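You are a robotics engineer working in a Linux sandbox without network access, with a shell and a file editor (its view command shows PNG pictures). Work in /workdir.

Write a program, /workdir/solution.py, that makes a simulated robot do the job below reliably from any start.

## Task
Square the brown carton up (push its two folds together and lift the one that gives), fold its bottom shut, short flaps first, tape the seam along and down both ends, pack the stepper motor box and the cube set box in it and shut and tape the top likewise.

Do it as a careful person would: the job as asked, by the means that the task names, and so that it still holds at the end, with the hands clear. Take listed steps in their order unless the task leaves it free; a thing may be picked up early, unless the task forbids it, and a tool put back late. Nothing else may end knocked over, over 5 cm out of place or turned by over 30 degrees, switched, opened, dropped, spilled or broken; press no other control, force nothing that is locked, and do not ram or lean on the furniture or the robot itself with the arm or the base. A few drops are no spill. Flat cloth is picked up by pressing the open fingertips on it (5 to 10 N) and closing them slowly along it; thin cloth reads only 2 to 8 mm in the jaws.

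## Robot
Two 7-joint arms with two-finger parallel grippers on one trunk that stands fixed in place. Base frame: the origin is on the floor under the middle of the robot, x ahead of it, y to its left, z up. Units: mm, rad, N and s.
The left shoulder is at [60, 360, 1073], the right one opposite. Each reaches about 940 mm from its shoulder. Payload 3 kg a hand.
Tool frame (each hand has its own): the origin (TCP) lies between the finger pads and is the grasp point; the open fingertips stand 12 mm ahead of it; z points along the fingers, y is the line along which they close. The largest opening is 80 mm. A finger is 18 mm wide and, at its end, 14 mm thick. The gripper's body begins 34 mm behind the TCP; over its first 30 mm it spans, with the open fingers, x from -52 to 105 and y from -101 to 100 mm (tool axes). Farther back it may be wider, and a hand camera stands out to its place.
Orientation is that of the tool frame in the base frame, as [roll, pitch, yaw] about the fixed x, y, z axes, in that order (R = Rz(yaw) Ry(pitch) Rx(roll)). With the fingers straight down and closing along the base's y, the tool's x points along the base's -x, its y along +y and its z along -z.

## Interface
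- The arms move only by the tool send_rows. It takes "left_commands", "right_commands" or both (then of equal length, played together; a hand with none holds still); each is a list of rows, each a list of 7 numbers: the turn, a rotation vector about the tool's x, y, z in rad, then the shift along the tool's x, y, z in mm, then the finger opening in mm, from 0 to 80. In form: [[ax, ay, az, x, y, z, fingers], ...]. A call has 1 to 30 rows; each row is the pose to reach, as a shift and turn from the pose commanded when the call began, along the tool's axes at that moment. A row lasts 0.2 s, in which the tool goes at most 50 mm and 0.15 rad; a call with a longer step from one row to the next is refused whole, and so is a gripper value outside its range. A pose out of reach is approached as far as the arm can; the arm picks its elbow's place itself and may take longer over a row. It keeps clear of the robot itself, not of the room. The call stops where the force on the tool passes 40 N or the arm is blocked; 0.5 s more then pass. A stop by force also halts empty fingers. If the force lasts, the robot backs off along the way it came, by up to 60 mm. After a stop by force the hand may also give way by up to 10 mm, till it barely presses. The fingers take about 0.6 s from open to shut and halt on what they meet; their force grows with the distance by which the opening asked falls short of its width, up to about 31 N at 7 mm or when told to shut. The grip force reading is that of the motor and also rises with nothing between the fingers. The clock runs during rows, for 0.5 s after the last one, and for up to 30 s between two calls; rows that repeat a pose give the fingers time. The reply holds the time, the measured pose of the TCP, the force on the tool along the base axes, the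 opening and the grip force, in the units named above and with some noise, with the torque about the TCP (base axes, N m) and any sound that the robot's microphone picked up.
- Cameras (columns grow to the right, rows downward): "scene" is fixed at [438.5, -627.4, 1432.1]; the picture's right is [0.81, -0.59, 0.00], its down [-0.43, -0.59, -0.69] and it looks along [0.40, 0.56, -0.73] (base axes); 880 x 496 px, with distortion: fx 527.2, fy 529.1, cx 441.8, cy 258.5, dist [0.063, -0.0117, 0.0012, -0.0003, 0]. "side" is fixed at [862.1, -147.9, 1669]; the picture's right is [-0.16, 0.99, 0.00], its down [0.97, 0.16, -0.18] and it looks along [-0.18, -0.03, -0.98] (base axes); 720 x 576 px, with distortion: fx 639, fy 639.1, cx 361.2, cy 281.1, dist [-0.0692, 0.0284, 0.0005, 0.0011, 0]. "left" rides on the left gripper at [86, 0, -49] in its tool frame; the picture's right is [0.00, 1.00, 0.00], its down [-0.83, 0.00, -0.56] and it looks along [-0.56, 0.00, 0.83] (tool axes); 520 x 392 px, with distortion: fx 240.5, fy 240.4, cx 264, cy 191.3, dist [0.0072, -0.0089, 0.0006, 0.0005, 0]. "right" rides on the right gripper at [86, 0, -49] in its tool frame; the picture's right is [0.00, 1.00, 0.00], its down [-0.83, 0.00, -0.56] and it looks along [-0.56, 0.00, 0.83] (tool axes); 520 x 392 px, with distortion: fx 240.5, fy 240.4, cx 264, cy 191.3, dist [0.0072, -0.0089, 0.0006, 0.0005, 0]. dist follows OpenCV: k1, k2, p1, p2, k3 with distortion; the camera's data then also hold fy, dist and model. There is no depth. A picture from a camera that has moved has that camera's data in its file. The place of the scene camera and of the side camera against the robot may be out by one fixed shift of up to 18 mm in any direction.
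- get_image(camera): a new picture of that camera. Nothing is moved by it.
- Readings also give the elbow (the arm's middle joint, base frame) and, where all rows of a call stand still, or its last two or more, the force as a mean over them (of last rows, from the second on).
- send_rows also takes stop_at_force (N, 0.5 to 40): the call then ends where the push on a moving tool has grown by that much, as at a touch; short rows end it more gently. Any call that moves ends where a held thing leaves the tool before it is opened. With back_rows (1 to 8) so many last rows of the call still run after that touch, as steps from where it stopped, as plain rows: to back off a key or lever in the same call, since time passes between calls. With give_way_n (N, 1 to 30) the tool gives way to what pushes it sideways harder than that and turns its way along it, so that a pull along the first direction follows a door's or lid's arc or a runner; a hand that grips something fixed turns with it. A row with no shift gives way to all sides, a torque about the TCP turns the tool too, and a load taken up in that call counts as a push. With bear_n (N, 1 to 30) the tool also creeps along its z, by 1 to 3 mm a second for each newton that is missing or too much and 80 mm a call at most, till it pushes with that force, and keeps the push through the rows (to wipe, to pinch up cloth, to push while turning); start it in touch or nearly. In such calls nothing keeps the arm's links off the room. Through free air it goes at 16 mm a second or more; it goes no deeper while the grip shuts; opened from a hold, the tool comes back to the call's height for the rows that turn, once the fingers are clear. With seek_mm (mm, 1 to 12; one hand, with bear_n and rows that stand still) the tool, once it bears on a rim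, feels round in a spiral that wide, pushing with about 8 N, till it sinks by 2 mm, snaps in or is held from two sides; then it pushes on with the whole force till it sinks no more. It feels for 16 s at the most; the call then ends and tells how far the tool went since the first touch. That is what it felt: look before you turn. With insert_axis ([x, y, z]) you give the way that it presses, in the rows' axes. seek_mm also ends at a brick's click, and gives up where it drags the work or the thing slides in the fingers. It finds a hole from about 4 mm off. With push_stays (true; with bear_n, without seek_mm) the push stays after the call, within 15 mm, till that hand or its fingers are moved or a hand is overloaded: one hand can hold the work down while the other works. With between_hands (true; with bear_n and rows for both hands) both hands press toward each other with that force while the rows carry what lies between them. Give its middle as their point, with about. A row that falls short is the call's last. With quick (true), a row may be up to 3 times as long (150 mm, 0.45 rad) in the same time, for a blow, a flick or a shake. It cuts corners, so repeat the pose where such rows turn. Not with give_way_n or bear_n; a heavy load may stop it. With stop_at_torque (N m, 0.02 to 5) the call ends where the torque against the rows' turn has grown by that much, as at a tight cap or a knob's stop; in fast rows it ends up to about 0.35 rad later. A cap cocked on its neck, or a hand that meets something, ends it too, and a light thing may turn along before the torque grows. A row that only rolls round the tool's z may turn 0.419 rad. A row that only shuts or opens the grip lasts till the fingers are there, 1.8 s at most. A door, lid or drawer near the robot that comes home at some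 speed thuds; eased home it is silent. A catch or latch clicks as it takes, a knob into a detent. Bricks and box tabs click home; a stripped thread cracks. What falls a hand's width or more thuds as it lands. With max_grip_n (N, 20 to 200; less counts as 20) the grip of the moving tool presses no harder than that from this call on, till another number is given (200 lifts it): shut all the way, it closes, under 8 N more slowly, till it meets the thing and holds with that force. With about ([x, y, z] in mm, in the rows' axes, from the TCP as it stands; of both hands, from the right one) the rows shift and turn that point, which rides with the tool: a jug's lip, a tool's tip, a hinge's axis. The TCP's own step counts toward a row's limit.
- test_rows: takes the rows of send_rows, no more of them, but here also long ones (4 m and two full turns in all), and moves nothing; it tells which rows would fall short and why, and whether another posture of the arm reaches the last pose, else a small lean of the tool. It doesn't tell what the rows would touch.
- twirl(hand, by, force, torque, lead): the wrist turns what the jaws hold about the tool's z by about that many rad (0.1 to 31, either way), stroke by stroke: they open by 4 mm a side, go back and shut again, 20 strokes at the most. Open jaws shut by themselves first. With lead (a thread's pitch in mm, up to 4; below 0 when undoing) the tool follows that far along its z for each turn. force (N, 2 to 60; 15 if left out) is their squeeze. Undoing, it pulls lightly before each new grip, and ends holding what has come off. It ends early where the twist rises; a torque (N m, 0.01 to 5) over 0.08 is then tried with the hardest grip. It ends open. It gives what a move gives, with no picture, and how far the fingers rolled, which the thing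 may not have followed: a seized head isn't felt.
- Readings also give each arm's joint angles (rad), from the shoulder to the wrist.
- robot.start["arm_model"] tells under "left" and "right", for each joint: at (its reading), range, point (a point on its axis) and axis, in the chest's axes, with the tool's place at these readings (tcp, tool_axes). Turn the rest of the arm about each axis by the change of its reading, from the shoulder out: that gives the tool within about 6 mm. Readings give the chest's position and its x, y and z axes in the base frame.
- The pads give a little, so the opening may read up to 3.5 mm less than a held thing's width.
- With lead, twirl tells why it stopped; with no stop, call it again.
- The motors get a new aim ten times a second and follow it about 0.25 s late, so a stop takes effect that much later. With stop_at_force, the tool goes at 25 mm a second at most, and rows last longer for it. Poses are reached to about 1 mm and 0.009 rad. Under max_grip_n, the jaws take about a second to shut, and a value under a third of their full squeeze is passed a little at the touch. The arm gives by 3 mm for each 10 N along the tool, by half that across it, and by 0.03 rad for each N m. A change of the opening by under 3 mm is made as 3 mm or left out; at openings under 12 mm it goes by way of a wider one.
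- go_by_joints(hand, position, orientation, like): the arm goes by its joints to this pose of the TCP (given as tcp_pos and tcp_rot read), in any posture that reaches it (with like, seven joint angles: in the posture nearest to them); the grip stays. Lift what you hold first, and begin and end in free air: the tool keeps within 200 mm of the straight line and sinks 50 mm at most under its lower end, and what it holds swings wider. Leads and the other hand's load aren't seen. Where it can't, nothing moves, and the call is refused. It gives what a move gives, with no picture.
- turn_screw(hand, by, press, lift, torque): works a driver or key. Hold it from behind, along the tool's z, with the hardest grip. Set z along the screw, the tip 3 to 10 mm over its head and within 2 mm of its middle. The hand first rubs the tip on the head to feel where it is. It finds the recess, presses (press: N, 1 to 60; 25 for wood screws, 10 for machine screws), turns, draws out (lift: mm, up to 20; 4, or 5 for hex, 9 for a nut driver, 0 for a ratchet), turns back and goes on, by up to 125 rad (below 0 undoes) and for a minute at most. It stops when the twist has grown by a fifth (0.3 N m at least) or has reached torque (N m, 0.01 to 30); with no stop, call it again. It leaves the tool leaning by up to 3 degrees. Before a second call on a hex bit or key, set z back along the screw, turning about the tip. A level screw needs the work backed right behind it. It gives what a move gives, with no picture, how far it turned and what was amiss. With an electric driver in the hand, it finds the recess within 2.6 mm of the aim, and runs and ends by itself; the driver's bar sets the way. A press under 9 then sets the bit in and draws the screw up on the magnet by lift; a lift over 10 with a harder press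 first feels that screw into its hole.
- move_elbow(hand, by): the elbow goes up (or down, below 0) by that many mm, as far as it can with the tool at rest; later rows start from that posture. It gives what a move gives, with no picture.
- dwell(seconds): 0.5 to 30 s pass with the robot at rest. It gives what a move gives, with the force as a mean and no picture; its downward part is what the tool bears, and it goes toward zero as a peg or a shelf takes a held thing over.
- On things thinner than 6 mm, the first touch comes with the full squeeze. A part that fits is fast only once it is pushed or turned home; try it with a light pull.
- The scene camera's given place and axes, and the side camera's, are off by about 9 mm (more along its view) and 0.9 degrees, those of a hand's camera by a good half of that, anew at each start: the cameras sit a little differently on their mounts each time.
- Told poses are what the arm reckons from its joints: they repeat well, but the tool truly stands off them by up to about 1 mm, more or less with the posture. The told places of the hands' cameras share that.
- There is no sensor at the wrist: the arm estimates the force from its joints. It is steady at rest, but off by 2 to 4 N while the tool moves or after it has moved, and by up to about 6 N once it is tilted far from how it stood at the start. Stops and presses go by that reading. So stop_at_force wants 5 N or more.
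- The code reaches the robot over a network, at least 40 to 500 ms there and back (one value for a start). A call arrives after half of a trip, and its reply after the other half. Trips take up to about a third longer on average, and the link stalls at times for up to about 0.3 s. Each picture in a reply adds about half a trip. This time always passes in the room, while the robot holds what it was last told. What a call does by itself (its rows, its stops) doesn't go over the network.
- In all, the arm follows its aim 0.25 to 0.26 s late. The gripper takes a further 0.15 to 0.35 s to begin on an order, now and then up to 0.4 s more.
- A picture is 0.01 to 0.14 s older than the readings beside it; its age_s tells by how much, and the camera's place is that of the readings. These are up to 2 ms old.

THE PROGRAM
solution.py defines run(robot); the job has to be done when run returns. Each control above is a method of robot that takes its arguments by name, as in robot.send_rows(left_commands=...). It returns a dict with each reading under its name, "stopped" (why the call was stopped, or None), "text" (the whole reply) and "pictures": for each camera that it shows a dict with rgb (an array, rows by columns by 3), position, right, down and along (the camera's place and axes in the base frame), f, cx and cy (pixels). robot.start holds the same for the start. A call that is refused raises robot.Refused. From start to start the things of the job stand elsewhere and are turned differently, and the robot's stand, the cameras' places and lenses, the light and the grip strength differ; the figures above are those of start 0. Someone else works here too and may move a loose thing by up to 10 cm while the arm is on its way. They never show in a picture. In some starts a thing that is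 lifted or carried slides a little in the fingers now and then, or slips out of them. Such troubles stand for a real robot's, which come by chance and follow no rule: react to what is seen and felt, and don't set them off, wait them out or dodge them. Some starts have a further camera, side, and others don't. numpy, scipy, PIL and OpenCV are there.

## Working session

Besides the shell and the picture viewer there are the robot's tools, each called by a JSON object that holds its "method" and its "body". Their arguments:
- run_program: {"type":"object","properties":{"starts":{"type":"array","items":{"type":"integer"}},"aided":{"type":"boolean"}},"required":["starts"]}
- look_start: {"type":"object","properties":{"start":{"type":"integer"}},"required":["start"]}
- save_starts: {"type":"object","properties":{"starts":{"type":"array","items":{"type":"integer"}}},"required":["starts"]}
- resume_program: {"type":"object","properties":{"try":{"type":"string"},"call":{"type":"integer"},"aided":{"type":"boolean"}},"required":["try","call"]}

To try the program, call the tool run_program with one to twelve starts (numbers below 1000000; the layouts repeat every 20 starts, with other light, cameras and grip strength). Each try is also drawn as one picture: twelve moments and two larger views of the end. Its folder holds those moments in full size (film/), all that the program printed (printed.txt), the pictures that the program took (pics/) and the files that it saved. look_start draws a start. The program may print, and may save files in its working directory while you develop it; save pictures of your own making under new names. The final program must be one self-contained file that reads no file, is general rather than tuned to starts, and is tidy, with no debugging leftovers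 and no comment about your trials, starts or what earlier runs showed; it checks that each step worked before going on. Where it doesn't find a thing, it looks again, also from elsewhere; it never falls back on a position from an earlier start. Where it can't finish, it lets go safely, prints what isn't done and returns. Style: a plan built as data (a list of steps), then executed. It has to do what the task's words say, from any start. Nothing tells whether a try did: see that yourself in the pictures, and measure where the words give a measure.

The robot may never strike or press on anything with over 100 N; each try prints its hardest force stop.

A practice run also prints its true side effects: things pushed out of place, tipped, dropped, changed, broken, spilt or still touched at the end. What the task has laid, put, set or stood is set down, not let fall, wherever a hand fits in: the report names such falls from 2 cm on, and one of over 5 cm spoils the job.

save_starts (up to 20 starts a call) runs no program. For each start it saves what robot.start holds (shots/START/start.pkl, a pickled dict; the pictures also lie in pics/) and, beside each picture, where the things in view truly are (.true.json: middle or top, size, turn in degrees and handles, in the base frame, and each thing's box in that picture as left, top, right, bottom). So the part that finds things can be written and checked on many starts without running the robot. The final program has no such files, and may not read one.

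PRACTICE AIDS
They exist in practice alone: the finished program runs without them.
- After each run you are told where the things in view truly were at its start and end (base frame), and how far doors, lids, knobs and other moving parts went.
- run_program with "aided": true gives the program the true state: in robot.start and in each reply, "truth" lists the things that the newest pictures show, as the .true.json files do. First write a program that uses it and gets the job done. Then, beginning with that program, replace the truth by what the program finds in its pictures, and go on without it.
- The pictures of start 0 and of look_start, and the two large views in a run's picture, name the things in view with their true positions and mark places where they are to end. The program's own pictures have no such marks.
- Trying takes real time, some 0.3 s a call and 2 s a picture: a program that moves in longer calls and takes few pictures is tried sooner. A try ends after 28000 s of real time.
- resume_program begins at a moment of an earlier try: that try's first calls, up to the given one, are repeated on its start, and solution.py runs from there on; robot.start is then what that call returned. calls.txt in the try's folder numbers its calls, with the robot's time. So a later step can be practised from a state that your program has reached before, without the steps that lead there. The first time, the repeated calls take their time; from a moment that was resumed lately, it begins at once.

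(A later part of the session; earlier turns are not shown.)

{"method": "run_program", "body": {"starts": [53,54,55,56,57,58,59,60,61,62,63,64]}}

```text
start 53: the program ran to its end; ended at 1129 s after 525 calls; force stops 0; side effects: none; picture: runs/052_start53/film.png
truly, at the start (base frame, mm): brown carton middle [782.0, -232.0, 742.0], turned -112.0 degrees; stepper motor box middle [784.0, 151.0, 765.0], turned 9.0 degrees; brown carton inside top [745.0, -217.0, 813.0], turned -112.0 degrees; cube set box middle [754.0, 25.0, 755.0], turned -82.0 degrees; brown carton back bottom flap middle [654.0, -331.0, 751.0], turned to 0.0 degrees (shut 90.0, open 0.0); brown carton right bottom flap middle [646.0, -361.0, 744.0], turned to -0.0 degrees (shut 90.0, open 0.0); brown carton front bottom flap middle [706.0, -201.0, 742.0], turned to 0.0 degrees (shut 90.0, open 0.0); brown carton left bottom flap middle [721.0, -175.0, 748.0], turned to 0.0 degrees (shut 90.0, open 0.0); brown carton back wall middle [730.0, -362.0, 751.0], turned to 178.0 degrees (shut 90.0, open 0.0); brown carton left wall middle [793.0, -204.0, 748.0], turned to 2.0 degrees (shut 90.0, open 0.0); brown carton back top flap middle [805.0, -392.0, 751.0], turned to 0.0 degrees (shut 90.0, open 0.0); brown carton front top flap middle [857.0, -262.0, 742.0], turned to 0.0 degrees (shut 90.0, open 0.0); brown carton left top flap middle [865.0, -233.0, 748.0], turned to 0.0 degrees (shut 90.0, open 0.0)
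truly, at the end (base frame, mm): brown carton middle [697.0, 1.0, 787.0], turned -11.0 degrees; stepper motor box middle [646.0, -66.0, 772.0], turned -11.0 degrees; brown carton inside top [684.0, -70.0, 748.0], turned -11.0 degrees; cube set box middle [726.0, -81.0, 762.0], turned 174.0 degrees; brown carton back top flap middle [684.0, -106.0, 833.0], turned to 90.1 degrees (shut 90.0, open 0.0); brown carton back wall middle [677.0, -141.0, 787.0], turned to 92.7 degrees (shut 90.0, open 0.0); brown carton left top flap middle [622.0, -57.0, 829.0], turned to 90.0 degrees (shut 90.0, open 0.0); brown carton left wall middle [587.0, -52.0, 787.0], turned to 87.3 degrees (shut 90.0, open 0.0)
truly, parts that move: brown carton back bottom flap turns from 90 (shut) to 0 (open) degrees: 0 at the start, -51.5 to 90.5 on the way, 90 at the end; brown carton right bottom flap turns from 90 (shut) to 0 (open) degrees: -0 at the start, -0 to 157.9 on the way, 89.7 at the end; brown carton front bottom flap turns from 90 (shut) to 0 (open) degrees: 0 at the start, -52.3 to 90.5 on the way, 90 at the end; brown carton left bottom flap turns from 90 (shut) to 0 (open) degrees: 0 at the start, 0 to 156.7 on the way, 89.7 at the end; brown carton back wall turns from 90 (shut) to 0 (open) degrees: 178 at the start, 45 to 178 on the way, 92.7 at the end; brown carton left wall turns from 90 (shut) to 0 (open) degrees: 2 at the start, 2 to 135 on the way, 87.3 at the end; brown carton back top flap turns from 90 (shut) to 0 (open) degrees: 0 at the start, -68.2 to 91.3 on the way, 90.1 at the end; brown carton front top flap turns from 90 (shut) to 0 (open) degrees: 0 at the start, -63.7 to 90.3 on the way, 90.3 at the end
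Trouble (move the boxes out of the way): the cube set box is not where it was.
The carton is packed, shut and taped.

start 54: the program ran to its end; ended at 1084 s after 511 calls; force stops 0; side effects: none; picture: runs/052_start54/film.png
truly, at the start (base frame, mm): brown carton middle [755.0, -320.0, 742.0], turned -83.0 degrees; stepper motor box middle [873.0, -94.0, 765.0], turned -151.0 degrees; brown carton inside top [715.0, -325.0, 813.0], turned -83.0 degrees; cube set box middle [748.0, -68.0, 755.0], turned 29.0 degrees; brown carton left bottom flap middle [674.0, -300.0, 748.0], turned to 0.0 degrees (shut 90.0, open 0.0); brown carton front bottom flap middle [674.0, -331.0, 742.0], turned to 0.0 degrees (shut 90.0, open 0.0); brown carton back bottom flap middle [691.0, -469.0, 751.0], turned to 0.0 degrees (shut 90.0, open 0.0); brown carton right bottom flap middle [699.0, -499.0, 744.0], turned to -0.0 degrees (shut 90.0, open 0.0); brown carton left wall middle [751.0, -291.0, 748.0], turned to 2.0 degrees (shut 90.0, open 0.0); brown carton back wall middle [772.0, -459.0, 751.0], turned to 178.0 degrees (shut 90.0, open 0.0); brown carton right wall middle [776.0, -489.0, 744.0], turned to 2.0 degrees (shut 90.0, open 0.0)
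truly, at the end (base frame, mm): brown carton middle [697.0, 2.0, 787.0], turned -10.0 degrees; stepper motor box middle [646.0, -68.0, 772.0], turned 170.0 degrees; brown carton inside top [684.0, -69.0, 748.0], turned -10.0 degrees; cube set box middle [728.0, -85.0, 762.0], turned -11.0 degrees; brown carton back top flap middle [683.0, -105.0, 833.0], turned to 90.1 degrees (shut 90.0, open 0.0); brown carton back wall middle [677.0, -141.0, 787.0], turned to 92.3 degrees (shut 90.0, open 0.0); brown carton left top flap middle [622.0, -56.0, 829.0], turned to 90.0 degrees (shut 90.0, open 0.0); brown carton left wall middle [586.0, -52.0, 787.0], turned to 87.7 degrees (shut 90.0, open 0.0)
truly, parts that move: brown carton left bottom flap turns from 90 (shut) to 0 (open) degrees: 0 at the start, 0 to 156.9 on the way, 89.7 at the end; brown carton front bottom flap turns from 90 (shut) to 0 (open) degrees: 0 at the start, -54.5 to 90.5 on the way, 90 at the end; brown carton back bottom flap turns from 90 (shut) to 0 (open) degrees: 0 at the start, -51 to 90.5 on the way, 90 at the end; brown carton right bottom flap turns from 90 (shut) to 0 (open) degrees: -0 at the start, -0 to 157.5 on the way, 89.7 at the end; brown carton left wall turns from 90 (shut) to 0 (open) degrees: 2 at the start, 2 to 135 on the way, 87.7 at the end; brown carton back wall turns from 90 (shut) to 0 (open) degrees: 178 at the start, 45 to 178 on the way, 92.3 at the end; brown carton right wall turns from 90 (shut) to 0 (open) degrees: 2 at the start, 2 to 135 on the way, 87.7 at the end; brown carton back top flap turns from 90 (shut) to 0 (open) degrees: 0 at the start, -72.1 to 91.2 on the way, 90.1 at the end
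The carton is packed, shut and taped.

start 55: the program ran to its end; ended at 1019 s after 504 calls; force stops 0; side effects: none; picture: runs/052_start55/film.png
truly, at the start (base frame, mm): brown carton middle [693.0, -51.0, 742.0], turned -97.0 degrees; stepper motor box middle [727.0, 267.0, 765.0], turned -92.0 degrees; brown carton inside top [653.0, -46.0, 813.0], turned -97.0 degrees; cube set box middle [880.0, 78.0, 755.0], turned 52.0 degrees; brown carton back bottom flap middle [595.0, -180.0, 751.0], turned to 0.0 degrees (shut 90.0, open 0.0); brown carton right bottom flap middle [595.0, -210.0, 744.0], turned to -0.0 degrees (shut 90.0, open 0.0); brown carton front bottom flap middle [612.0, -41.0, 742.0], turned to 0.0 degrees (shut 90.0, open 0.0); brown carton back wall middle [676.0, -190.0, 751.0], turned to 178.0 degrees (shut 90.0, open 0.0); brown carton left bottom flap middle [619.0, -12.0, 748.0], turned to 0.0 degrees (shut 90.0, open 0.0); brown carton right wall middle [672.0, -220.0, 744.0], turned to 2.0 degrees (shut 90.0, open 0.0); brown carton left wall middle [696.0, -21.0, 748.0], turned to 2.0 degrees (shut 90.0, open 0.0); brown carton back top flap middle [756.0, -200.0, 751.0], turned to 0.0 degrees (shut 90.0, open 0.0); brown carton right top flap middle [749.0, -229.0, 744.0], turned to -0.0 degrees (shut 90.0, open 0.0); brown carton front top flap middle [773.0, -61.0, 742.0], turned to 0.0 degrees (shut 90.0, open 0.0); brown carton left top flap middle [773.0, -31.0, 748.0], turned to 0.0 degrees (shut 90.0, open 0.0)
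truly, at the end (base frame, mm): brown carton middle [695.0, 1.0, 787.0], turned -10.0 degrees; stepper motor box middle [648.0, -70.0, 772.0], turned -11.0 degrees; brown carton inside top [682.0, -69.0, 748.0], turned -10.0 degrees; cube set box middle [725.0, -83.0, 762.0], turned -8.0 degrees; brown carton back top flap middle [682.0, -106.0, 833.0], turned to 90.1 degrees (shut 90.0, open 0.0); brown carton back wall middle [675.0, -141.0, 787.0], turned to 92.6 degrees (shut 90.0, open 0.0); brown carton left top flap middle [620.0, -57.0, 829.0], turned to 90.0 degrees (shut 90.0, open 0.0); brown carton left wall middle [585.0, -52.0, 787.0], turned to 87.4 degrees (shut 90.0, open 0.0); brown carton right top flap middle [750.0, -83.0, 829.0], turned to 90.0 degrees (shut 90.0, open 0.0)
truly, parts that move: brown carton back bottom flap turns from 90 (shut) to 0 (open) degrees: 0 at the start, -52.4 to 90.5 on the way, 90 at the end; brown carton right bottom flap turns from 90 (shut) to 0 (open) degrees: -0 at the start, -0 to 157.8 on the way, 89.7 at the end; brown carton front bottom flap turns from 90 (shut) to 0 (open) degrees: 0 at the start, -53.3 to 90.4 on the way, 90 at the end; brown carton back wall turns from 90 (shut) to 0 (open) degrees: 178 at the start, 45 to 178 on the way, 92.6 at the end; brown carton left bottom flap turns from 90 (shut) to 0 (open) degrees: 0 at the start, 0 to 155.1 on the way, 89.7 at the end; brown carton right wall turns from 90 (shut) to 0 (open) degrees: 2 at the start, 2 to 135 on the way, 87.4 at the end; brown carton left wall turns from 90 (shut) to 0 (open) degrees: 2 at the start, 2 to 135 on the way, 87.4 at the end; brown carton back top flap turns from 90 (shut) to 0 (open) degrees: 0 at the start, -72.7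 to 91.3 on the way, 90.1 at the end
The carton is packed, shut and taped.

start 56: the program ran to its end; ended at 1071 s after 494 calls; force stops 0; side effects: none; picture: runs/052_start56/film.png
truly, at the start (base frame, mm): brown carton middle [710.0, -251.0, 742.0], turned -114.0 degrees; stepper motor box middle [708.0, 118.0, 765.0], turned 153.0 degrees; brown carton inside top [674.0, -235.0, 813.0], turned -114.0 degrees; cube set box middle [814.0, -73.0, 755.0], turned 6.0 degrees; brown carton right bottom flap middle [570.0, -374.0, 744.0], turned to -0.0 degrees (shut 90.0, open 0.0); brown carton back bottom flap middle [578.0, -345.0, 751.0], turned to 0.0 degrees (shut 90.0, open 0.0); brown carton right wall middle [640.0, -406.0, 744.0], turned to 2.0 degrees (shut 90.0, open 0.0); brown carton back wall middle [652.0, -378.0, 751.0], turned to 178.0 degrees (shut 90.0, open 0.0); brown carton right top flap middle [710.0, -438.0, 744.0], turned to -0.0 degrees (shut 90.0, open 0.0); brown carton back top flap middle [727.0, -412.0, 751.0], turned to 0.0 degrees (shut 90.0, open 0.0); brown carton front bottom flap middle [636.0, -217.0, 742.0], turned to 0.0 degrees (shut 90.0, open 0.0); brown carton left bottom flap middle [652.0, -192.0, 748.0], turned to 0.0 degrees (shut 90.0, open 0.0); brown carton left wall middle [723.0, -224.0, 748.0], turned to 2.0 degrees (shut 90.0, open 0.0); brown carton front top flap middle [784.0, -285.0, 742.0], turned to 0.0 degrees (shut 90.0, open 0.0); brown carton left top flap middle [793.0, -256.0, 748.0], turned to 0.0 degrees (shut 90.0, open 0.0); red tape gun middle [805.0, -674.0, 769.0], turned 10.0 degrees
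truly, at the end (base frame, mm): brown carton middle [697.0, 1.0, 787.0], turned -10.0 degrees; stepper motor box middle [646.0, -66.0, 772.0], turned 167.0 degrees; brown carton inside top [684.0, -69.0, 748.0], turned -10.0 degrees; cube set box middle [728.0, -83.0, 762.0], turned -9.0 degrees; brown carton back top flap middle [684.0, -106.0, 833.0], turned to 90.1 degrees (shut 90.0, open 0.0); brown carton back wall middle [677.0, -141.0, 787.0], turned to 92.6 degrees (shut 90.0, open 0.0); brown carton left top flap middle [622.0, -57.0, 829.0], turned to 90.0 degrees (shut 90.0, open 0.0); brown carton left wall middle [587.0, -52.0, 787.0], turned to 87.4 degrees (shut 90.0, open 0.0)
truly, parts that move: brown carton right bottom flap turns from 90 (shut) to 0 (open) degrees: -0 at the start, -0 to 157.8 on the way, 89.7 at the end; brown carton back bottom flap turns from 90 (shut) to 0 (open) degrees: 0 at the start, -51.8 to 90.5 on the way, 90 at the end; brown carton right wall turns from 90 (shut) to 0 (open) degrees: 2 at the start, 2 to 135 on the way, 87.4 at the end; brown carton back wall turns from 90 (shut) to 0 (open) degrees: 178 at the start, 45 to 178 on the way, 92.6 at the end; brown carton right top flap turns from 90 (shut) to 0 (open) degrees: -0 at the start, -0 to 119.4 on the way, 90 at the end; brown carton back top flap turns from 90 (shut) to 0 (open) degrees: 0 at the start, -70.5 to 91.2 on the way, 90.1 at the end; brown carton front bottom flap turns from 90 (shut) to 0 (open) degrees: 0 at the start, -52.1 to 90.4 on the way, 90 at the end; brown carton left bottom flap turns from 90 (shut) to 0 (open) degrees: 0 at the start, 0 to 153.4 on the way, 89.7 at the end
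The carton is packed, shut and taped.

start 57: the program ran to its end; ended at 1183 s after 552 calls; force stops 0; side effects: none; picture: runs/052_start57/film.png
truly, at the start (base frame, mm): brown carton middle [668.0, -117.0, 742.0], turned -62.0 degrees; stepper motor box middle [823.0, 43.0, 765.0], turned -159.0 degrees; brown carton inside top [633.0, -135.0, 813.0], turned -62.0 degrees; cube set box middle [777.0, 191.0, 755.0], turned 139.0 degrees; brown carton back bottom flap middle [661.0, -278.0, 751.0], turned to 0.0 degrees (shut 90.0, open 0.0); brown carton back wall middle [733.0, -240.0, 751.0], turned to 178.0 degrees (shut 90.0, open 0.0); brown carton front bottom flap middle [596.0, -154.0, 742.0], turned to 0.0 degrees (shut 90.0, open 0.0); brown carton left bottom flap middle [585.0, -126.0, 748.0], turned to 0.0 degrees (shut 90.0, open 0.0); brown carton back top flap middle [805.0, -203.0, 751.0], turned to 0.0 degrees (shut 90.0, open 0.0); brown carton left wall middle [654.0, -90.0, 748.0], turned to 2.0 degrees (shut 90.0, open 0.0); brown carton front top flap middle [740.0, -79.0, 742.0], turned to 0.0 degrees (shut 90.0, open 0.0); brown carton left top flap middle [723.0, -54.0, 748.0], turned to 0.0 degrees (shut 90.0, open 0.0); carton leaflet middle [1022.0, -246.0, 873.0], turned -103.0 degrees; red tape gun middle [811.0, -586.0, 769.0], turned -8.0 degrees
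truly, at the end (base frame, mm): brown carton middle [696.0, 1.0, 787.0], turned -11.0 degrees; stepper motor box middle [647.0, -68.0, 772.0], turned -11.0 degrees; brown carton inside top [683.0, -70.0, 748.0], turned -11.0 degrees; cube set box middle [725.0, -87.0, 762.0], turned -11.0 degrees; brown carton back top flap middle [683.0, -106.0, 833.0], turned to 89.9 degrees (shut 90.0, open 0.0); brown carton back wall middle [676.0, -141.0, 787.0], turned to 92.7 degrees (shut 90.0, open 0.0); brown carton left top flap middle [621.0, -57.0, 829.0], turned to 89.8 degrees (shut 90.0, open 0.0); brown carton left wall middle [586.0, -52.0, 787.0], turned to 87.3 degrees (shut 90.0, open 0.0); brown carton right top flap middle [751.0, -84.0, 829.0], turned to 89.8 degrees (shut 90.0, open 0.0)
truly, parts that move: brown carton back bottom flap turns from 90 (shut) to 0 (open) degrees: 0 at the start, -50.2 to 90.5 on the way, 90 at the end; brown carton back wall turns from 90 (shut) to 0 (open) degrees: 178 at the start, 45 to 178 on the way, 92.7 at the end; brown carton front bottom flap turns from 90 (shut) to 0 (open) degrees: 0 at the start, -53.6 to 90.4 on the way, 90 at the end; brown carton left bottom flap turns from 90 (shut) to 0 (open) degrees: 0 at the start, 0 to 154 on the way, 89.7 at the end; brown carton back top flap turns from 90 (shut) to 0 (open) degrees: 0 at the start, -72.5 to 91.2 on the way, 89.9 at the end; brown carton left wall turns from 90 (shut) to 0 (open) degrees: 2 at the start, 2 to 135 on the way, 87.3 at the end; brown carton front top flap turns from 90 (shut) to 0 (open) degrees: 0 at the start, -62 to 90.3 on the way, 90.2 at the end; brown carton left top flap turns from 90 (shut) to 0 (open) degrees: 0 at the start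, 0 to 115.6 on the way, 89.8 at the end
Trouble (pack the stepper motor box): stopped in row 16 (left hand): the held thing left the tool.
The carton is packed, shut and taped.

start 58: the program ran to its end; ended at 1031 s after 495 calls; force stops 0; side effects: none; picture: runs/052_start58/film.png
truly, at the start (base frame, mm): brown carton middle [707.0, -183.0, 742.0], turned -89.0 degrees; stepper motor box middle [700.0, -24.0, 765.0], turned -25.0 degrees; brown carton inside top [667.0, -184.0, 813.0], turned -89.0 degrees; cube set box middle [859.0, 204.0, 755.0], turned -66.0 degrees; brown carton back bottom flap middle [628.0, -324.0, 751.0], turned to 0.0 degrees (shut 90.0, open 0.0); brown carton right bottom flap middle [632.0, -354.0, 744.0], turned to -0.0 degrees (shut 90.0, open 0.0); brown carton front bottom flap middle [625.0, -184.0, 742.0], turned to 0.0 degrees (shut 90.0, open 0.0); brown carton left bottom flap middle [629.0, -154.0, 748.0], turned to 0.0 degrees (shut 90.0, open 0.0); brown carton back wall middle [709.0, -323.0, 751.0], turned to 178.0 degrees (shut 90.0, open 0.0); brown carton right wall middle [710.0, -353.0, 744.0], turned to 2.0 degrees (shut 90.0, open 0.0); brown carton left wall middle [706.0, -153.0, 748.0], turned to 2.0 degrees (shut 90.0, open 0.0); brown carton back top flap middle [790.0, -322.0, 751.0], turned to 0.0 degrees (shut 90.0, open 0.0); brown carton right top flap middle [787.0, -352.0, 744.0], turned to -0.0 degrees (shut 90.0, open 0.0)
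truly, at the end (base frame, mm): brown carton middle [696.0, 1.0, 787.0], turned -10.0 degrees; stepper motor box middle [647.0, -68.0, 772.0], turned 171.0 degrees; brown carton inside top [683.0, -69.0, 748.0], turned -10.0 degrees; cube set box middle [725.0, -86.0, 762.0], turned 169.0 degrees; brown carton back top flap middle [682.0, -106.0, 833.0], turned to 90.1 degrees (shut 90.0, open 0.0); brown carton back wall middle [676.0, -141.0, 787.0], turned to 92.5 degrees (shut 90.0, open 0.0); brown carton left top flap middle [621.0, -57.0, 829.0], turned to 90.0 degrees (shut 90.0, open 0.0); brown carton left wall middle [586.0, -52.0, 787.0], turned to 87.5 degrees (shut 90.0, open 0.0); brown carton right top flap middle [751.0, -83.0, 829.0], turned to 90.0 degrees (shut 90.0, open 0.0)
truly, parts that move: brown carton back bottom flap turns from 90 (shut) to 0 (open) degrees: 0 at the start, -49.1 to 90.5 on the way, 90 at the end; brown carton right bottom flap turns from 90 (shut) to 0 (open) degrees: -0 at the start, -0 to 157.6 on the way, 89.7 at the end; brown carton front bottom flap turns from 90 (shut) to 0 (open) degrees: 0 at the start, -53.9 to 90.4 on the way, 90 at the end; brown carton left bottom flap turns from 90 (shut) to 0 (open) degrees: 0 at the start, 0 to 152.4 on the way, 89.7 at the end; brown carton back wall turns from 90 (shut) to 0 (open) degrees: 178 at the start, 45 to 178 on the way, 92.5 at the end; brown carton right wall turns from 90 (shut) to 0 (open) degrees: 2 at the start, 2 to 135 on the way, 87.5 at the end; brown carton left wall turns from 90 (shut) to 0 (open) degrees: 2 at the start, 2 to 135 on the way, 87.5 at the end; brown carton back top flap turns from 90 (shut) to 0 (open) degrees: 0 at the start, -73.5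 to 91.3 on the way, 90.1 at the end
The carton is packed, shut and taped.

start 59: the program ran to its end; ended at 1062 s after 481 calls; force stops 0; side effects: none; picture: runs/052_start59/film.png
truly, at the start (base frame, mm): brown carton middle [746.0, -254.0, 742.0], turned -89.0 degrees; stepper motor box middle [733.0, -12.0, 765.0], turned 77.0 degrees; brown carton inside top [706.0, -254.0, 813.0], turned -89.0 degrees; cube set box middle [632.0, 69.0, 755.0], turned 104.0 degrees; brown carton front bottom flap middle [665.0, -255.0, 742.0], turned to 0.0 degrees (shut 90.0, open 0.0); brown carton left bottom flap middle [668.0, -225.0, 748.0], turned to 0.0 degrees (shut 90.0, open 0.0); brown carton back bottom flap middle [666.0, -395.0, 751.0], turned to 0.0 degrees (shut 90.0, open 0.0); brown carton right bottom flap middle [670.0, -425.0, 744.0], turned to -0.0 degrees (shut 90.0, open 0.0); brown carton left wall middle [746.0, -224.0, 748.0], turned to 2.0 degrees (shut 90.0, open 0.0); brown carton back wall middle [747.0, -394.0, 751.0], turned to 178.0 degrees (shut 90.0, open 0.0)
truly, at the end (base frame, mm): brown carton middle [688.0, 13.0, 787.0], turned -12.0 degrees; stepper motor box middle [637.0, -53.0, 772.0], turned 168.0 degrees; brown carton inside top [673.0, -57.0, 748.0], turned -12.0 degrees; cube set box middle [715.0, -74.0, 762.0], turned -13.0 degrees; brown carton back top flap middle [672.0, -94.0, 833.0], turned to 90.1 degrees (shut 90.0, open 0.0); brown carton back wall middle [664.0, -128.0, 787.0], turned to 92.7 degrees (shut 90.0, open 0.0); brown carton left top flap middle [612.0, -42.0, 829.0], turned to 90.0 degrees (shut 90.0, open 0.0); brown carton left wall middle [577.0, -36.0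, 787.0], turned to 87.3 degrees (shut 90.0, open 0.0)
truly, parts that move: brown carton front bottom flap turns from 90 (shut) to 0 (open) degrees: 0 at the start, -50.7 to 90.5 on the way, 90 at the end; brown carton left bottom flap turns from 90 (shut) to 0 (open) degrees: 0 at the start, 0 to 154.7 on the way, 89.7 at the end; brown carton back bottom flap turns from 90 (shut) to 0 (open) degrees: 0 at the start, -50.5 to 90.5 on the way, 90 at the end; brown carton right bottom flap turns from 90 (shut) to 0 (open) degrees: -0 at the start, -0 to 157.6 on the way, 89.7 at the end; brown carton left wall turns from 90 (shut) to 0 (open) degrees: 2 at the start, 2 to 135 on the way, 87.3 at the end; brown carton back wall turns from 90 (shut) to 0 (open) degrees: 178 at the start, 45 to 178 on the way, 92.7 at the end; brown carton back top flap turns from 90 (shut) to 0 (open) degrees: 0 at the start, -69.4 to 91.3 on the way, 90.1 at the end; brown carton front top flap turns from 90 (shut) to 0 (open) degrees: 0 at the start, -61.6 to 90.3 on the way, 90.3 at the end
The carton is packed, shut and taped.

start 60: the program ran to its end; ended at 1128 s after 507 calls; force stops 0; side effects: none; picture: runs/052_start60/film.png
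truly, at the start (base frame, mm): brown carton middle [774.0, -180.0, 742.0], turned -122.0 degrees; stepper motor box middle [830.0, -15.0, 765.0], turned 98.0 degrees; brown carton inside top [740.0, -159.0, 813.0], turned -122.0 degrees; cube set box middle [712.0, 57.0, 755.0], turned 45.0 degrees; brown carton back bottom flap middle [631.0, -256.0, 751.0], turned to 0.0 degrees (shut 90.0, open 0.0); brown carton right bottom flap middle [618.0, -284.0, 744.0], turned to -0.0 degrees (shut 90.0, open 0.0); brown carton back wall middle [700.0, -299.0, 751.0], turned to 178.0 degrees (shut 90.0, open 0.0); brown carton right wall middle [684.0, -325.0, 744.0], turned to 2.0 degrees (shut 90.0, open 0.0); brown carton right top flap middle [749.0, -365.0, 744.0], turned to -0.0 degrees (shut 90.0, open 0.0); brown carton back top flap middle [769.0, -342.0, 751.0], turned to 0.0 degrees (shut 90.0, open 0.0); brown carton front bottom flap middle [705.0, -137.0, 742.0], turned to 0.0 degrees (shut 90.0, open 0.0); brown carton left bottom flap middle [724.0, -114.0, 748.0], turned to 0.0 degrees (shut 90.0, open 0.0); brown carton left wall middle [790.0, -155.0, 748.0], turned to 2.0 degrees (shut 90.0, open 0.0); brown carton front top flap middle [843.0, -223.0, 742.0], turned to 0.0 degrees (shut 90.0, open 0.0); brown carton left top flap middle [855.0, -196.0, 748.0], turned to 0.0 degrees (shut 90.0, open 0.0)
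truly, at the end (base frame, mm): brown carton middle [697.0, 2.0, 787.0], turned -10.0 degrees; stepper motor box middle [650.0, -65.0, 772.0], turned -11.0 degrees; brown carton inside top [684.0, -69.0, 748.0], turned -10.0 degrees; cube set box middle [729.0, -84.0, 762.0], turned -10.0 degrees; brown carton back top flap middle [684.0, -106.0, 833.0], turned to 89.9 degrees (shut 90.0, open 0.0); brown carton back wall middle [677.0, -141.0, 787.0], turned to 92.7 degrees (shut 90.0, open 0.0); brown carton left top flap middle [622.0, -56.0, 829.0], turned to 89.8 degrees (shut 90.0, open 0.0); brown carton left wall middle [587.0, -52.0, 787.0], turned to 87.3 degrees (shut 90.0, open 0.0); brown carton right top flap middle [752.0, -83.0, 829.0], turned to 89.8 degrees (shut 90.0, open 0.0)
truly, parts that move: brown carton back bottom flap turns from 90 (shut) to 0 (open) degrees: 0 at the start, -50.6 to 90.5 on the way, 90 at the end; brown carton right bottom flap turns from 90 (shut) to 0 (open) degrees: -0 at the start, -0 to 157.6 on the way, 89.7 at the end; brown carton back wall turns from 90 (shut) to 0 (open) degrees: 178 at the start, 45 to 178 on the way, 92.7 at the end; brown carton right wall turns from 90 (shut) to 0 (open) degrees: 2 at the start, 2 to 135 on the way, 87.3 at the end; brown carton right top flap turns from 90 (shut) to 0 (open) degrees: -0 at the start, -0 to 124.7 on the way, 89.8 at the end; brown carton back top flap turns from 90 (shut) to 0 (open) degrees: 0 at the start, -66.9 to 91.3 on the way, 89.9 at the end; brown carton front bottom flap turns from 90 (shut) to 0 (open) degrees: 0 at the start, -52.9 to 90.5 on the way, 90 at the end; brown carton left bottom flap turns from 90 (shut) to 0 (open) degrees: 0 at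 the start, 0 to 155.7 on the way, 89.7 at the end
The carton is packed, shut and taped.

start 61: the program ran to its end; ended at 997 s after 494 calls; force stops 0; side effects: none; picture: runs/052_start61/film.png
truly, at the start (base frame, mm): brown carton middle [758.0, -189.0, 742.0], turned -104.0 degrees; stepper motor box middle [805.0, -9.0, 765.0], turned 178.0 degrees; brown carton inside top [719.0, -179.0, 813.0], turned -104.0 degrees; cube set box middle [835.0, 150.0, 755.0], turned 9.0 degrees; brown carton back bottom flap middle [646.0, -306.0, 751.0], turned to 0.0 degrees (shut 90.0, open 0.0); brown carton right bottom flap middle [643.0, -336.0, 744.0], turned to -0.0 degrees (shut 90.0, open 0.0); brown carton back wall middle [725.0, -325.0, 751.0], turned to 178.0 degrees (shut 90.0, open 0.0); brown carton right wall middle [718.0, -354.0, 744.0], turned to 2.0 degrees (shut 90.0, open 0.0); brown carton front bottom flap middle [679.0, -169.0, 742.0], turned to 0.0 degrees (shut 90.0, open 0.0); brown carton left bottom flap middle [690.0, -141.0, 748.0], turned to 0.0 degrees (shut 90.0, open 0.0); brown carton left wall middle [765.0, -159.0, 748.0], turned to 2.0 degrees (shut 90.0, open 0.0); brown carton back top flap middle [804.0, -344.0, 751.0], turned to 0.0 degrees (shut 90.0, open 0.0); brown carton right top flap middle [793.0, -372.0, 744.0], turned to -0.0 degrees (shut 90.0, open 0.0); brown carton front top flap middle [837.0, -208.0, 742.0], turned to 0.0 degrees (shut 90.0, open 0.0); brown carton left top flap middle [840.0, -177.0, 748.0], turned to 0.0 degrees (shut 90.0, open 0.0); red tape gun middle [762.0, -531.0, 769.0], turned 16.0 degrees
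truly, at the end (base frame, mm): brown carton middle [696.0, 1.0, 787.0], turned -10.0 degrees; stepper motor box middle [645.0, -69.0, 772.0], turned 169.0 degrees; brown carton inside top [683.0, -70.0, 748.0], turned -10.0 degrees; cube set box middle [726.0, -87.0, 762.0], turned -12.0 degrees; brown carton back top flap middle [683.0, -107.0, 833.0], turned to 90.1 degrees (shut 90.0, open 0.0); brown carton back wall middle [677.0, -142.0, 787.0], turned to 92.7 degrees (shut 90.0, open 0.0); brown carton left top flap middle [621.0, -57.0, 829.0], turned to 90.0 degrees (shut 90.0, open 0.0); brown carton left wall middle [586.0, -52.0, 787.0], turned to 87.3 degrees (shut 90.0, open 0.0); brown carton right top flap middle [751.0, -84.0, 829.0], turned to 90.0 degrees (shut 90.0, open 0.0)
truly, parts that move: brown carton back bottom flap turns from 90 (shut) to 0 (open) degrees: 0 at the start, -52.5 to 90.5 on the way, 90 at the end; brown carton right bottom flap turns from 90 (shut) to 0 (open) degrees: -0 at the start, -0 to 157.6 on the way, 89.7 at the end; brown carton back wall turns from 90 (shut) to 0 (open) degrees: 178 at the start, 45 to 178 on the way, 92.7 at the end; brown carton right wall turns from 90 (shut) to 0 (open) degrees: 2 at the start, 2 to 135 on the way, 87.3 at the end; brown carton front bottom flap turns from 90 (shut) to 0 (open) degrees: 0 at the start, -52.9 to 90.4 on the way, 90 at the end; brown carton left bottom flap turns from 90 (shut) to 0 (open) degrees: 0 at the start, 0 to 155.5 on the way, 89.7 at the end; brown carton left wall turns from 90 (shut) to 0 (open) degrees: 2 at the start, 2 to 135 on the way, 87.3 at the end; brown carton back top flap turns from 90 (shut) to 0 (open) degrees: 0 at the start, -73.6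 to 91.2 on the way, 90.1 at the end
The carton is packed, shut and taped.

start 62: the program ran to its end; ended at 31 s after 28 calls; force stops 0; side effects: none; picture: runs/052_start62/film.png
truly, at the start (base frame, mm): brown carton middle [746.0, -30.0, 742.0], turned 93.0 degrees; stepper motor box middle [495.0, 16.0, 765.0], turned 171.0 degrees; brown carton inside top [786.0, -28.0, 813.0], turned 93.0 degrees; cube set box middle [430.0, 235.0, 755.0], turned -102.0 degrees; brown carton left top flap middle [670.0, -63.0, 748.0], turned to 0.0 degrees (shut 90.0, open 0.0); brown carton back top flap middle [658.0, 106.0, 751.0], turned to 0.0 degrees (shut 90.0, open 0.0); brown carton front top flap middle [665.0, -34.0, 742.0], turned to 0.0 degrees (shut 90.0, open 0.0); brown carton left wall middle [747.0, -60.0, 748.0], turned to 2.0 degrees (shut 90.0, open 0.0); carton leaflet middle [772.0, 395.0, 873.0], turned 1.0 degrees; brown carton back wall middle [740.0, 110.0, 751.0], turned to 178.0 degrees (shut 90.0, open 0.0); brown carton left bottom flap middle [825.0, -56.0, 748.0], turned to 0.0 degrees (shut 90.0, open 0.0); brown carton front bottom flap middle [827.0, -26.0, 742.0], turned to 0.0 degrees (shut 90.0, open 0.0)
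truly, at the end (base frame, mm): brown carton middle [746.0, -30.0, 742.0], turned 93.0 degrees; stepper motor box middle [495.0, 16.0, 765.0], turned 171.0 degrees; brown carton inside top [786.0, -28.0, 813.0], turned 93.0 degrees; cube set box middle [430.0, 235.0, 755.0], turned -102.0 degrees; carton leaflet middle [772.0, 395.0, 873.0], turned 1.0 degrees; brown carton back top flap middle [658.0, 106.0, 751.0], turned to 0.0 degrees (shut 90.0, open 0.0)
truly, parts that move: brown carton left top flap turns from 90 (shut) to 0 (open) degrees: 0 at the start, 0 to 0 on the way, 0 at the end; brown carton back top flap turns from 90 (shut) to 0 (open) degrees: 0 at the start, 0 to 0 on the way, 0 at the end; brown carton front top flap turns from 90 (shut) to 0 (open) degrees: 0 at the start, 0 to 0 on the way, 0 at the end; brown carton left wall turns from 90 (shut) to 0 (open) degrees: 2 at the start, 2 to 2 on the way, 2 at the end; brown carton back wall turns from 90 (shut) to 0 (open) degrees: 178 at the start, 178 to 178 on the way, 178 at the end; brown carton left bottom flap turns from 90 (shut) to 0 (open) degrees: 0 at the start, 0 to 0 on the way, 0 at the end; brown carton front bottom flap turns from 90 (shut) to 0 (open) degrees: 0 at the start, 0 to 0 on the way, 0 at the end
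Trouble (find the things): the tape gun lies out of reach.
Trouble (find the things): the tape gun lies out of reach.
Trouble (find the things): the tape gun lies out of reach.
Trouble (find the things): the tape gun lies out of reach.
Not done: find the things; move the boxes out of the way; slide the flat carton into reach; square the carton; stand it bottom up; spread the long bottom flaps; fold the short bottom flaps; fold the long bottom flaps; ready the gun for the bottom; tape the bottom; leave the gun in its place; check the bottom tape; turn the carton over; spread the long top flaps; pack the stepper motor box; pack the cube set box; fold the short top flaps; fold the long top flaps; ready the gun for the top; tape the top; leave the gun in its place again; check the top tape.

start 63: the program ran to its end; ended at 1049 s after 490 calls; force stops 0; side effects: none; picture: runs/052_start63/film.png
truly, at the start (base frame, mm): brown carton middle [709.0, -204.0, 742.0], turned -66.0 degrees; stepper motor box middle [837.0, 6.0, 765.0], turned -178.0 degrees; brown carton inside top [673.0, -220.0, 813.0], turned -66.0 degrees; cube set box middle [739.0, -8.0, 755.0], turned -96.0 degrees; brown carton back bottom flap middle [691.0, -365.0, 751.0], turned to 0.0 degrees (shut 90.0, open 0.0); brown carton front bottom flap middle [635.0, -236.0, 742.0], turned to 0.0 degrees (shut 90.0, open 0.0); brown carton left bottom flap middle [626.0, -207.0, 748.0], turned to 0.0 degrees (shut 90.0, open 0.0); brown carton back wall middle [765.0, -332.0, 751.0], turned to 178.0 degrees (shut 90.0, open 0.0); brown carton left wall middle [697.0, -176.0, 748.0], turned to 2.0 degrees (shut 90.0, open 0.0); red tape gun middle [774.0, -555.0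, 769.0], turned 23.0 degrees; brown carton back top flap middle [840.0, -299.0, 751.0], turned to 0.0 degrees (shut 90.0, open 0.0); brown carton front top flap middle [784.0, -171.0, 742.0], turned to 0.0 degrees (shut 90.0, open 0.0); brown carton left top flap middle [768.0, -145.0, 748.0], turned to 0.0 degrees (shut 90.0, open 0.0)
truly, at the end (base frame, mm): brown carton middle [689.0, 9.0, 787.0], turned -12.0 degrees; stepper motor box middle [639.0, -55.0, 772.0], turned 167.0 degrees; brown carton inside top [674.0, -61.0, 748.0], turned -12.0 degrees; cube set box middle [719.0, -74.0, 762.0], turned 167.0 degrees; brown carton back top flap middle [673.0, -97.0, 833.0], turned to 90.1 degrees (shut 90.0, open 0.0); brown carton back wall middle [665.0, -132.0, 787.0], turned to 92.7 degrees (shut 90.0, open 0.0); brown carton left top flap middle [613.0, -46.0, 829.0], turned to 90.0 degrees (shut 90.0, open 0.0); brown carton left wall middle [578.0, -40.0, 787.0], turned to 87.3 degrees (shut 90.0, open 0.0); brown carton right top flap middle [742.0, -77.0, 829.0], turned to 90.0 degrees (shut 90.0, open 0.0)
truly, parts that move: brown carton back bottom flap turns from 90 (shut) to 0 (open) degrees: 0 at the start, -51.5 to 90.5 on the way, 90 at the end; brown carton front bottom flap turns from 90 (shut) to 0 (open) degrees: 0 at the start, -53.1 to 90.5 on the way, 90 at the end; brown carton left bottom flap turns from 90 (shut) to 0 (open) degrees: 0 at the start, 0 to 155.1 on the way, 89.7 at the end; brown carton back wall turns from 90 (shut) to 0 (open) degrees: 178 at the start, 45 to 178 on the way, 92.7 at the end; brown carton left wall turns from 90 (shut) to 0 (open) degrees: 2 at the start, 2 to 135 on the way, 87.3 at the end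; brown carton back top flap turns from 90 (shut) to 0 (open) degrees: 0 at the start, -67.9 to 91.3 on the way, 90.1 at the end; brown carton front top flap turns from 90 (shut) to 0 (open) degrees: 0 at the start, -66.3 to 90.3 on the way, 90.3 at the end; brown carton left top flap turns from 90 (shut) to 0 (open) degrees: 0 at the start, 0 to 113.8 on the way, 90 at the end
The carton is packed, shut and taped.

start 64: the program ran to its end; ended at 1185 s after 482 calls; force stops 0; side effects: none; picture: runs/052_start64/film.png
truly, at the start (base frame, mm): brown carton middle [761.0, -119.0, 742.0], turned -106.0 degrees; stepper motor box middle [908.0, 163.0, 765.0], turned 34.0 degrees; brown carton inside top [723.0, -108.0, 813.0], turned -106.0 degrees; cube set box middle [679.0, 76.0, 755.0], turned -87.0 degrees; brown carton back bottom flap middle [644.0, -231.0, 751.0], turned to 0.0 degrees (shut 90.0, open 0.0); brown carton back wall middle [722.0, -254.0, 751.0], turned to 178.0 degrees (shut 90.0, open 0.0); brown carton front bottom flap middle [683.0, -97.0, 742.0], turned to 0.0 degrees (shut 90.0, open 0.0); brown carton back top flap middle [800.0, -276.0, 751.0], turned to 0.0 degrees (shut 90.0, open 0.0); brown carton left bottom flap middle [695.0, -69.0, 748.0], turned to 0.0 degrees (shut 90.0, open 0.0); brown carton left wall middle [769.0, -90.0, 748.0], turned to 2.0 degrees (shut 90.0, open 0.0); red tape gun middle [804.0, -451.0, 769.0], turned 4.0 degrees; brown carton front top flap middle [839.0, -142.0, 742.0], turned to 0.0 degrees (shut 90.0, open 0.0); brown carton left top flap middle [844.0, -112.0, 748.0], turned to 0.0 degrees (shut 90.0, open 0.0)
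truly, at the end (base frame, mm): brown carton middle [690.0, 11.0, 787.0], turned -12.0 degrees; stepper motor box middle [638.0, -57.0, 772.0], turned 168.0 degrees; brown carton inside top [674.0, -59.0, 748.0], turned -12.0 degrees; cube set box middle [714.0, -76.0, 762.0], turned 164.0 degrees; brown carton back top flap middle [673.0, -96.0, 833.0], turned to 90.1 degrees (shut 90.0, open 0.0); brown carton back wall middle [665.0, -131.0, 787.0], turned to 92.7 degrees (shut 90.0, open 0.0); brown carton left top flap middle [613.0, -44.0, 829.0], turned to 90.0 degrees (shut 90.0, open 0.0); brown carton left wall middle [578.0, -38.0, 787.0], turned to 87.3 degrees (shut 90.0, open 0.0)
truly, parts that move: brown carton back bottom flap turns from 90 (shut) to 0 (open) degrees: 0 at the start, -54 to 90.5 on the way, 90 at the end; brown carton back wall turns from 90 (shut) to 0 (open) degrees: 178 at the start, 45 to 178 on the way, 92.7 at the end; brown carton front bottom flap turns from 90 (shut) to 0 (open) degrees: 0 at the start, -53 to 90.5 on the way, 90.1 at the end; brown carton back top flap turns from 90 (shut) to 0 (open) degrees: 0 at the start, -73 to 91.3 on the way, 90.1 at the end; brown carton left bottom flap turns from 90 (shut) to 0 (open) degrees: 0 at the start, 0 to 156 on the way, 89.7 at the end; brown carton left wall turns from 90 (shut) to 0 (open) degrees: 2 at the start, 2 to 135 on the way, 87.3 at the end; brown carton front top flap turns from 90 (shut) to 0 (open) degrees: 0 at the start, -64.7 to 90.3 on the way, 90.3 at the end; brown carton left top flap turns from 90 (shut) to 0 (open) degrees: 0 at the start, 0 to 113.7 on the way, 90 at the end
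The carton is packed, shut and taped.
```

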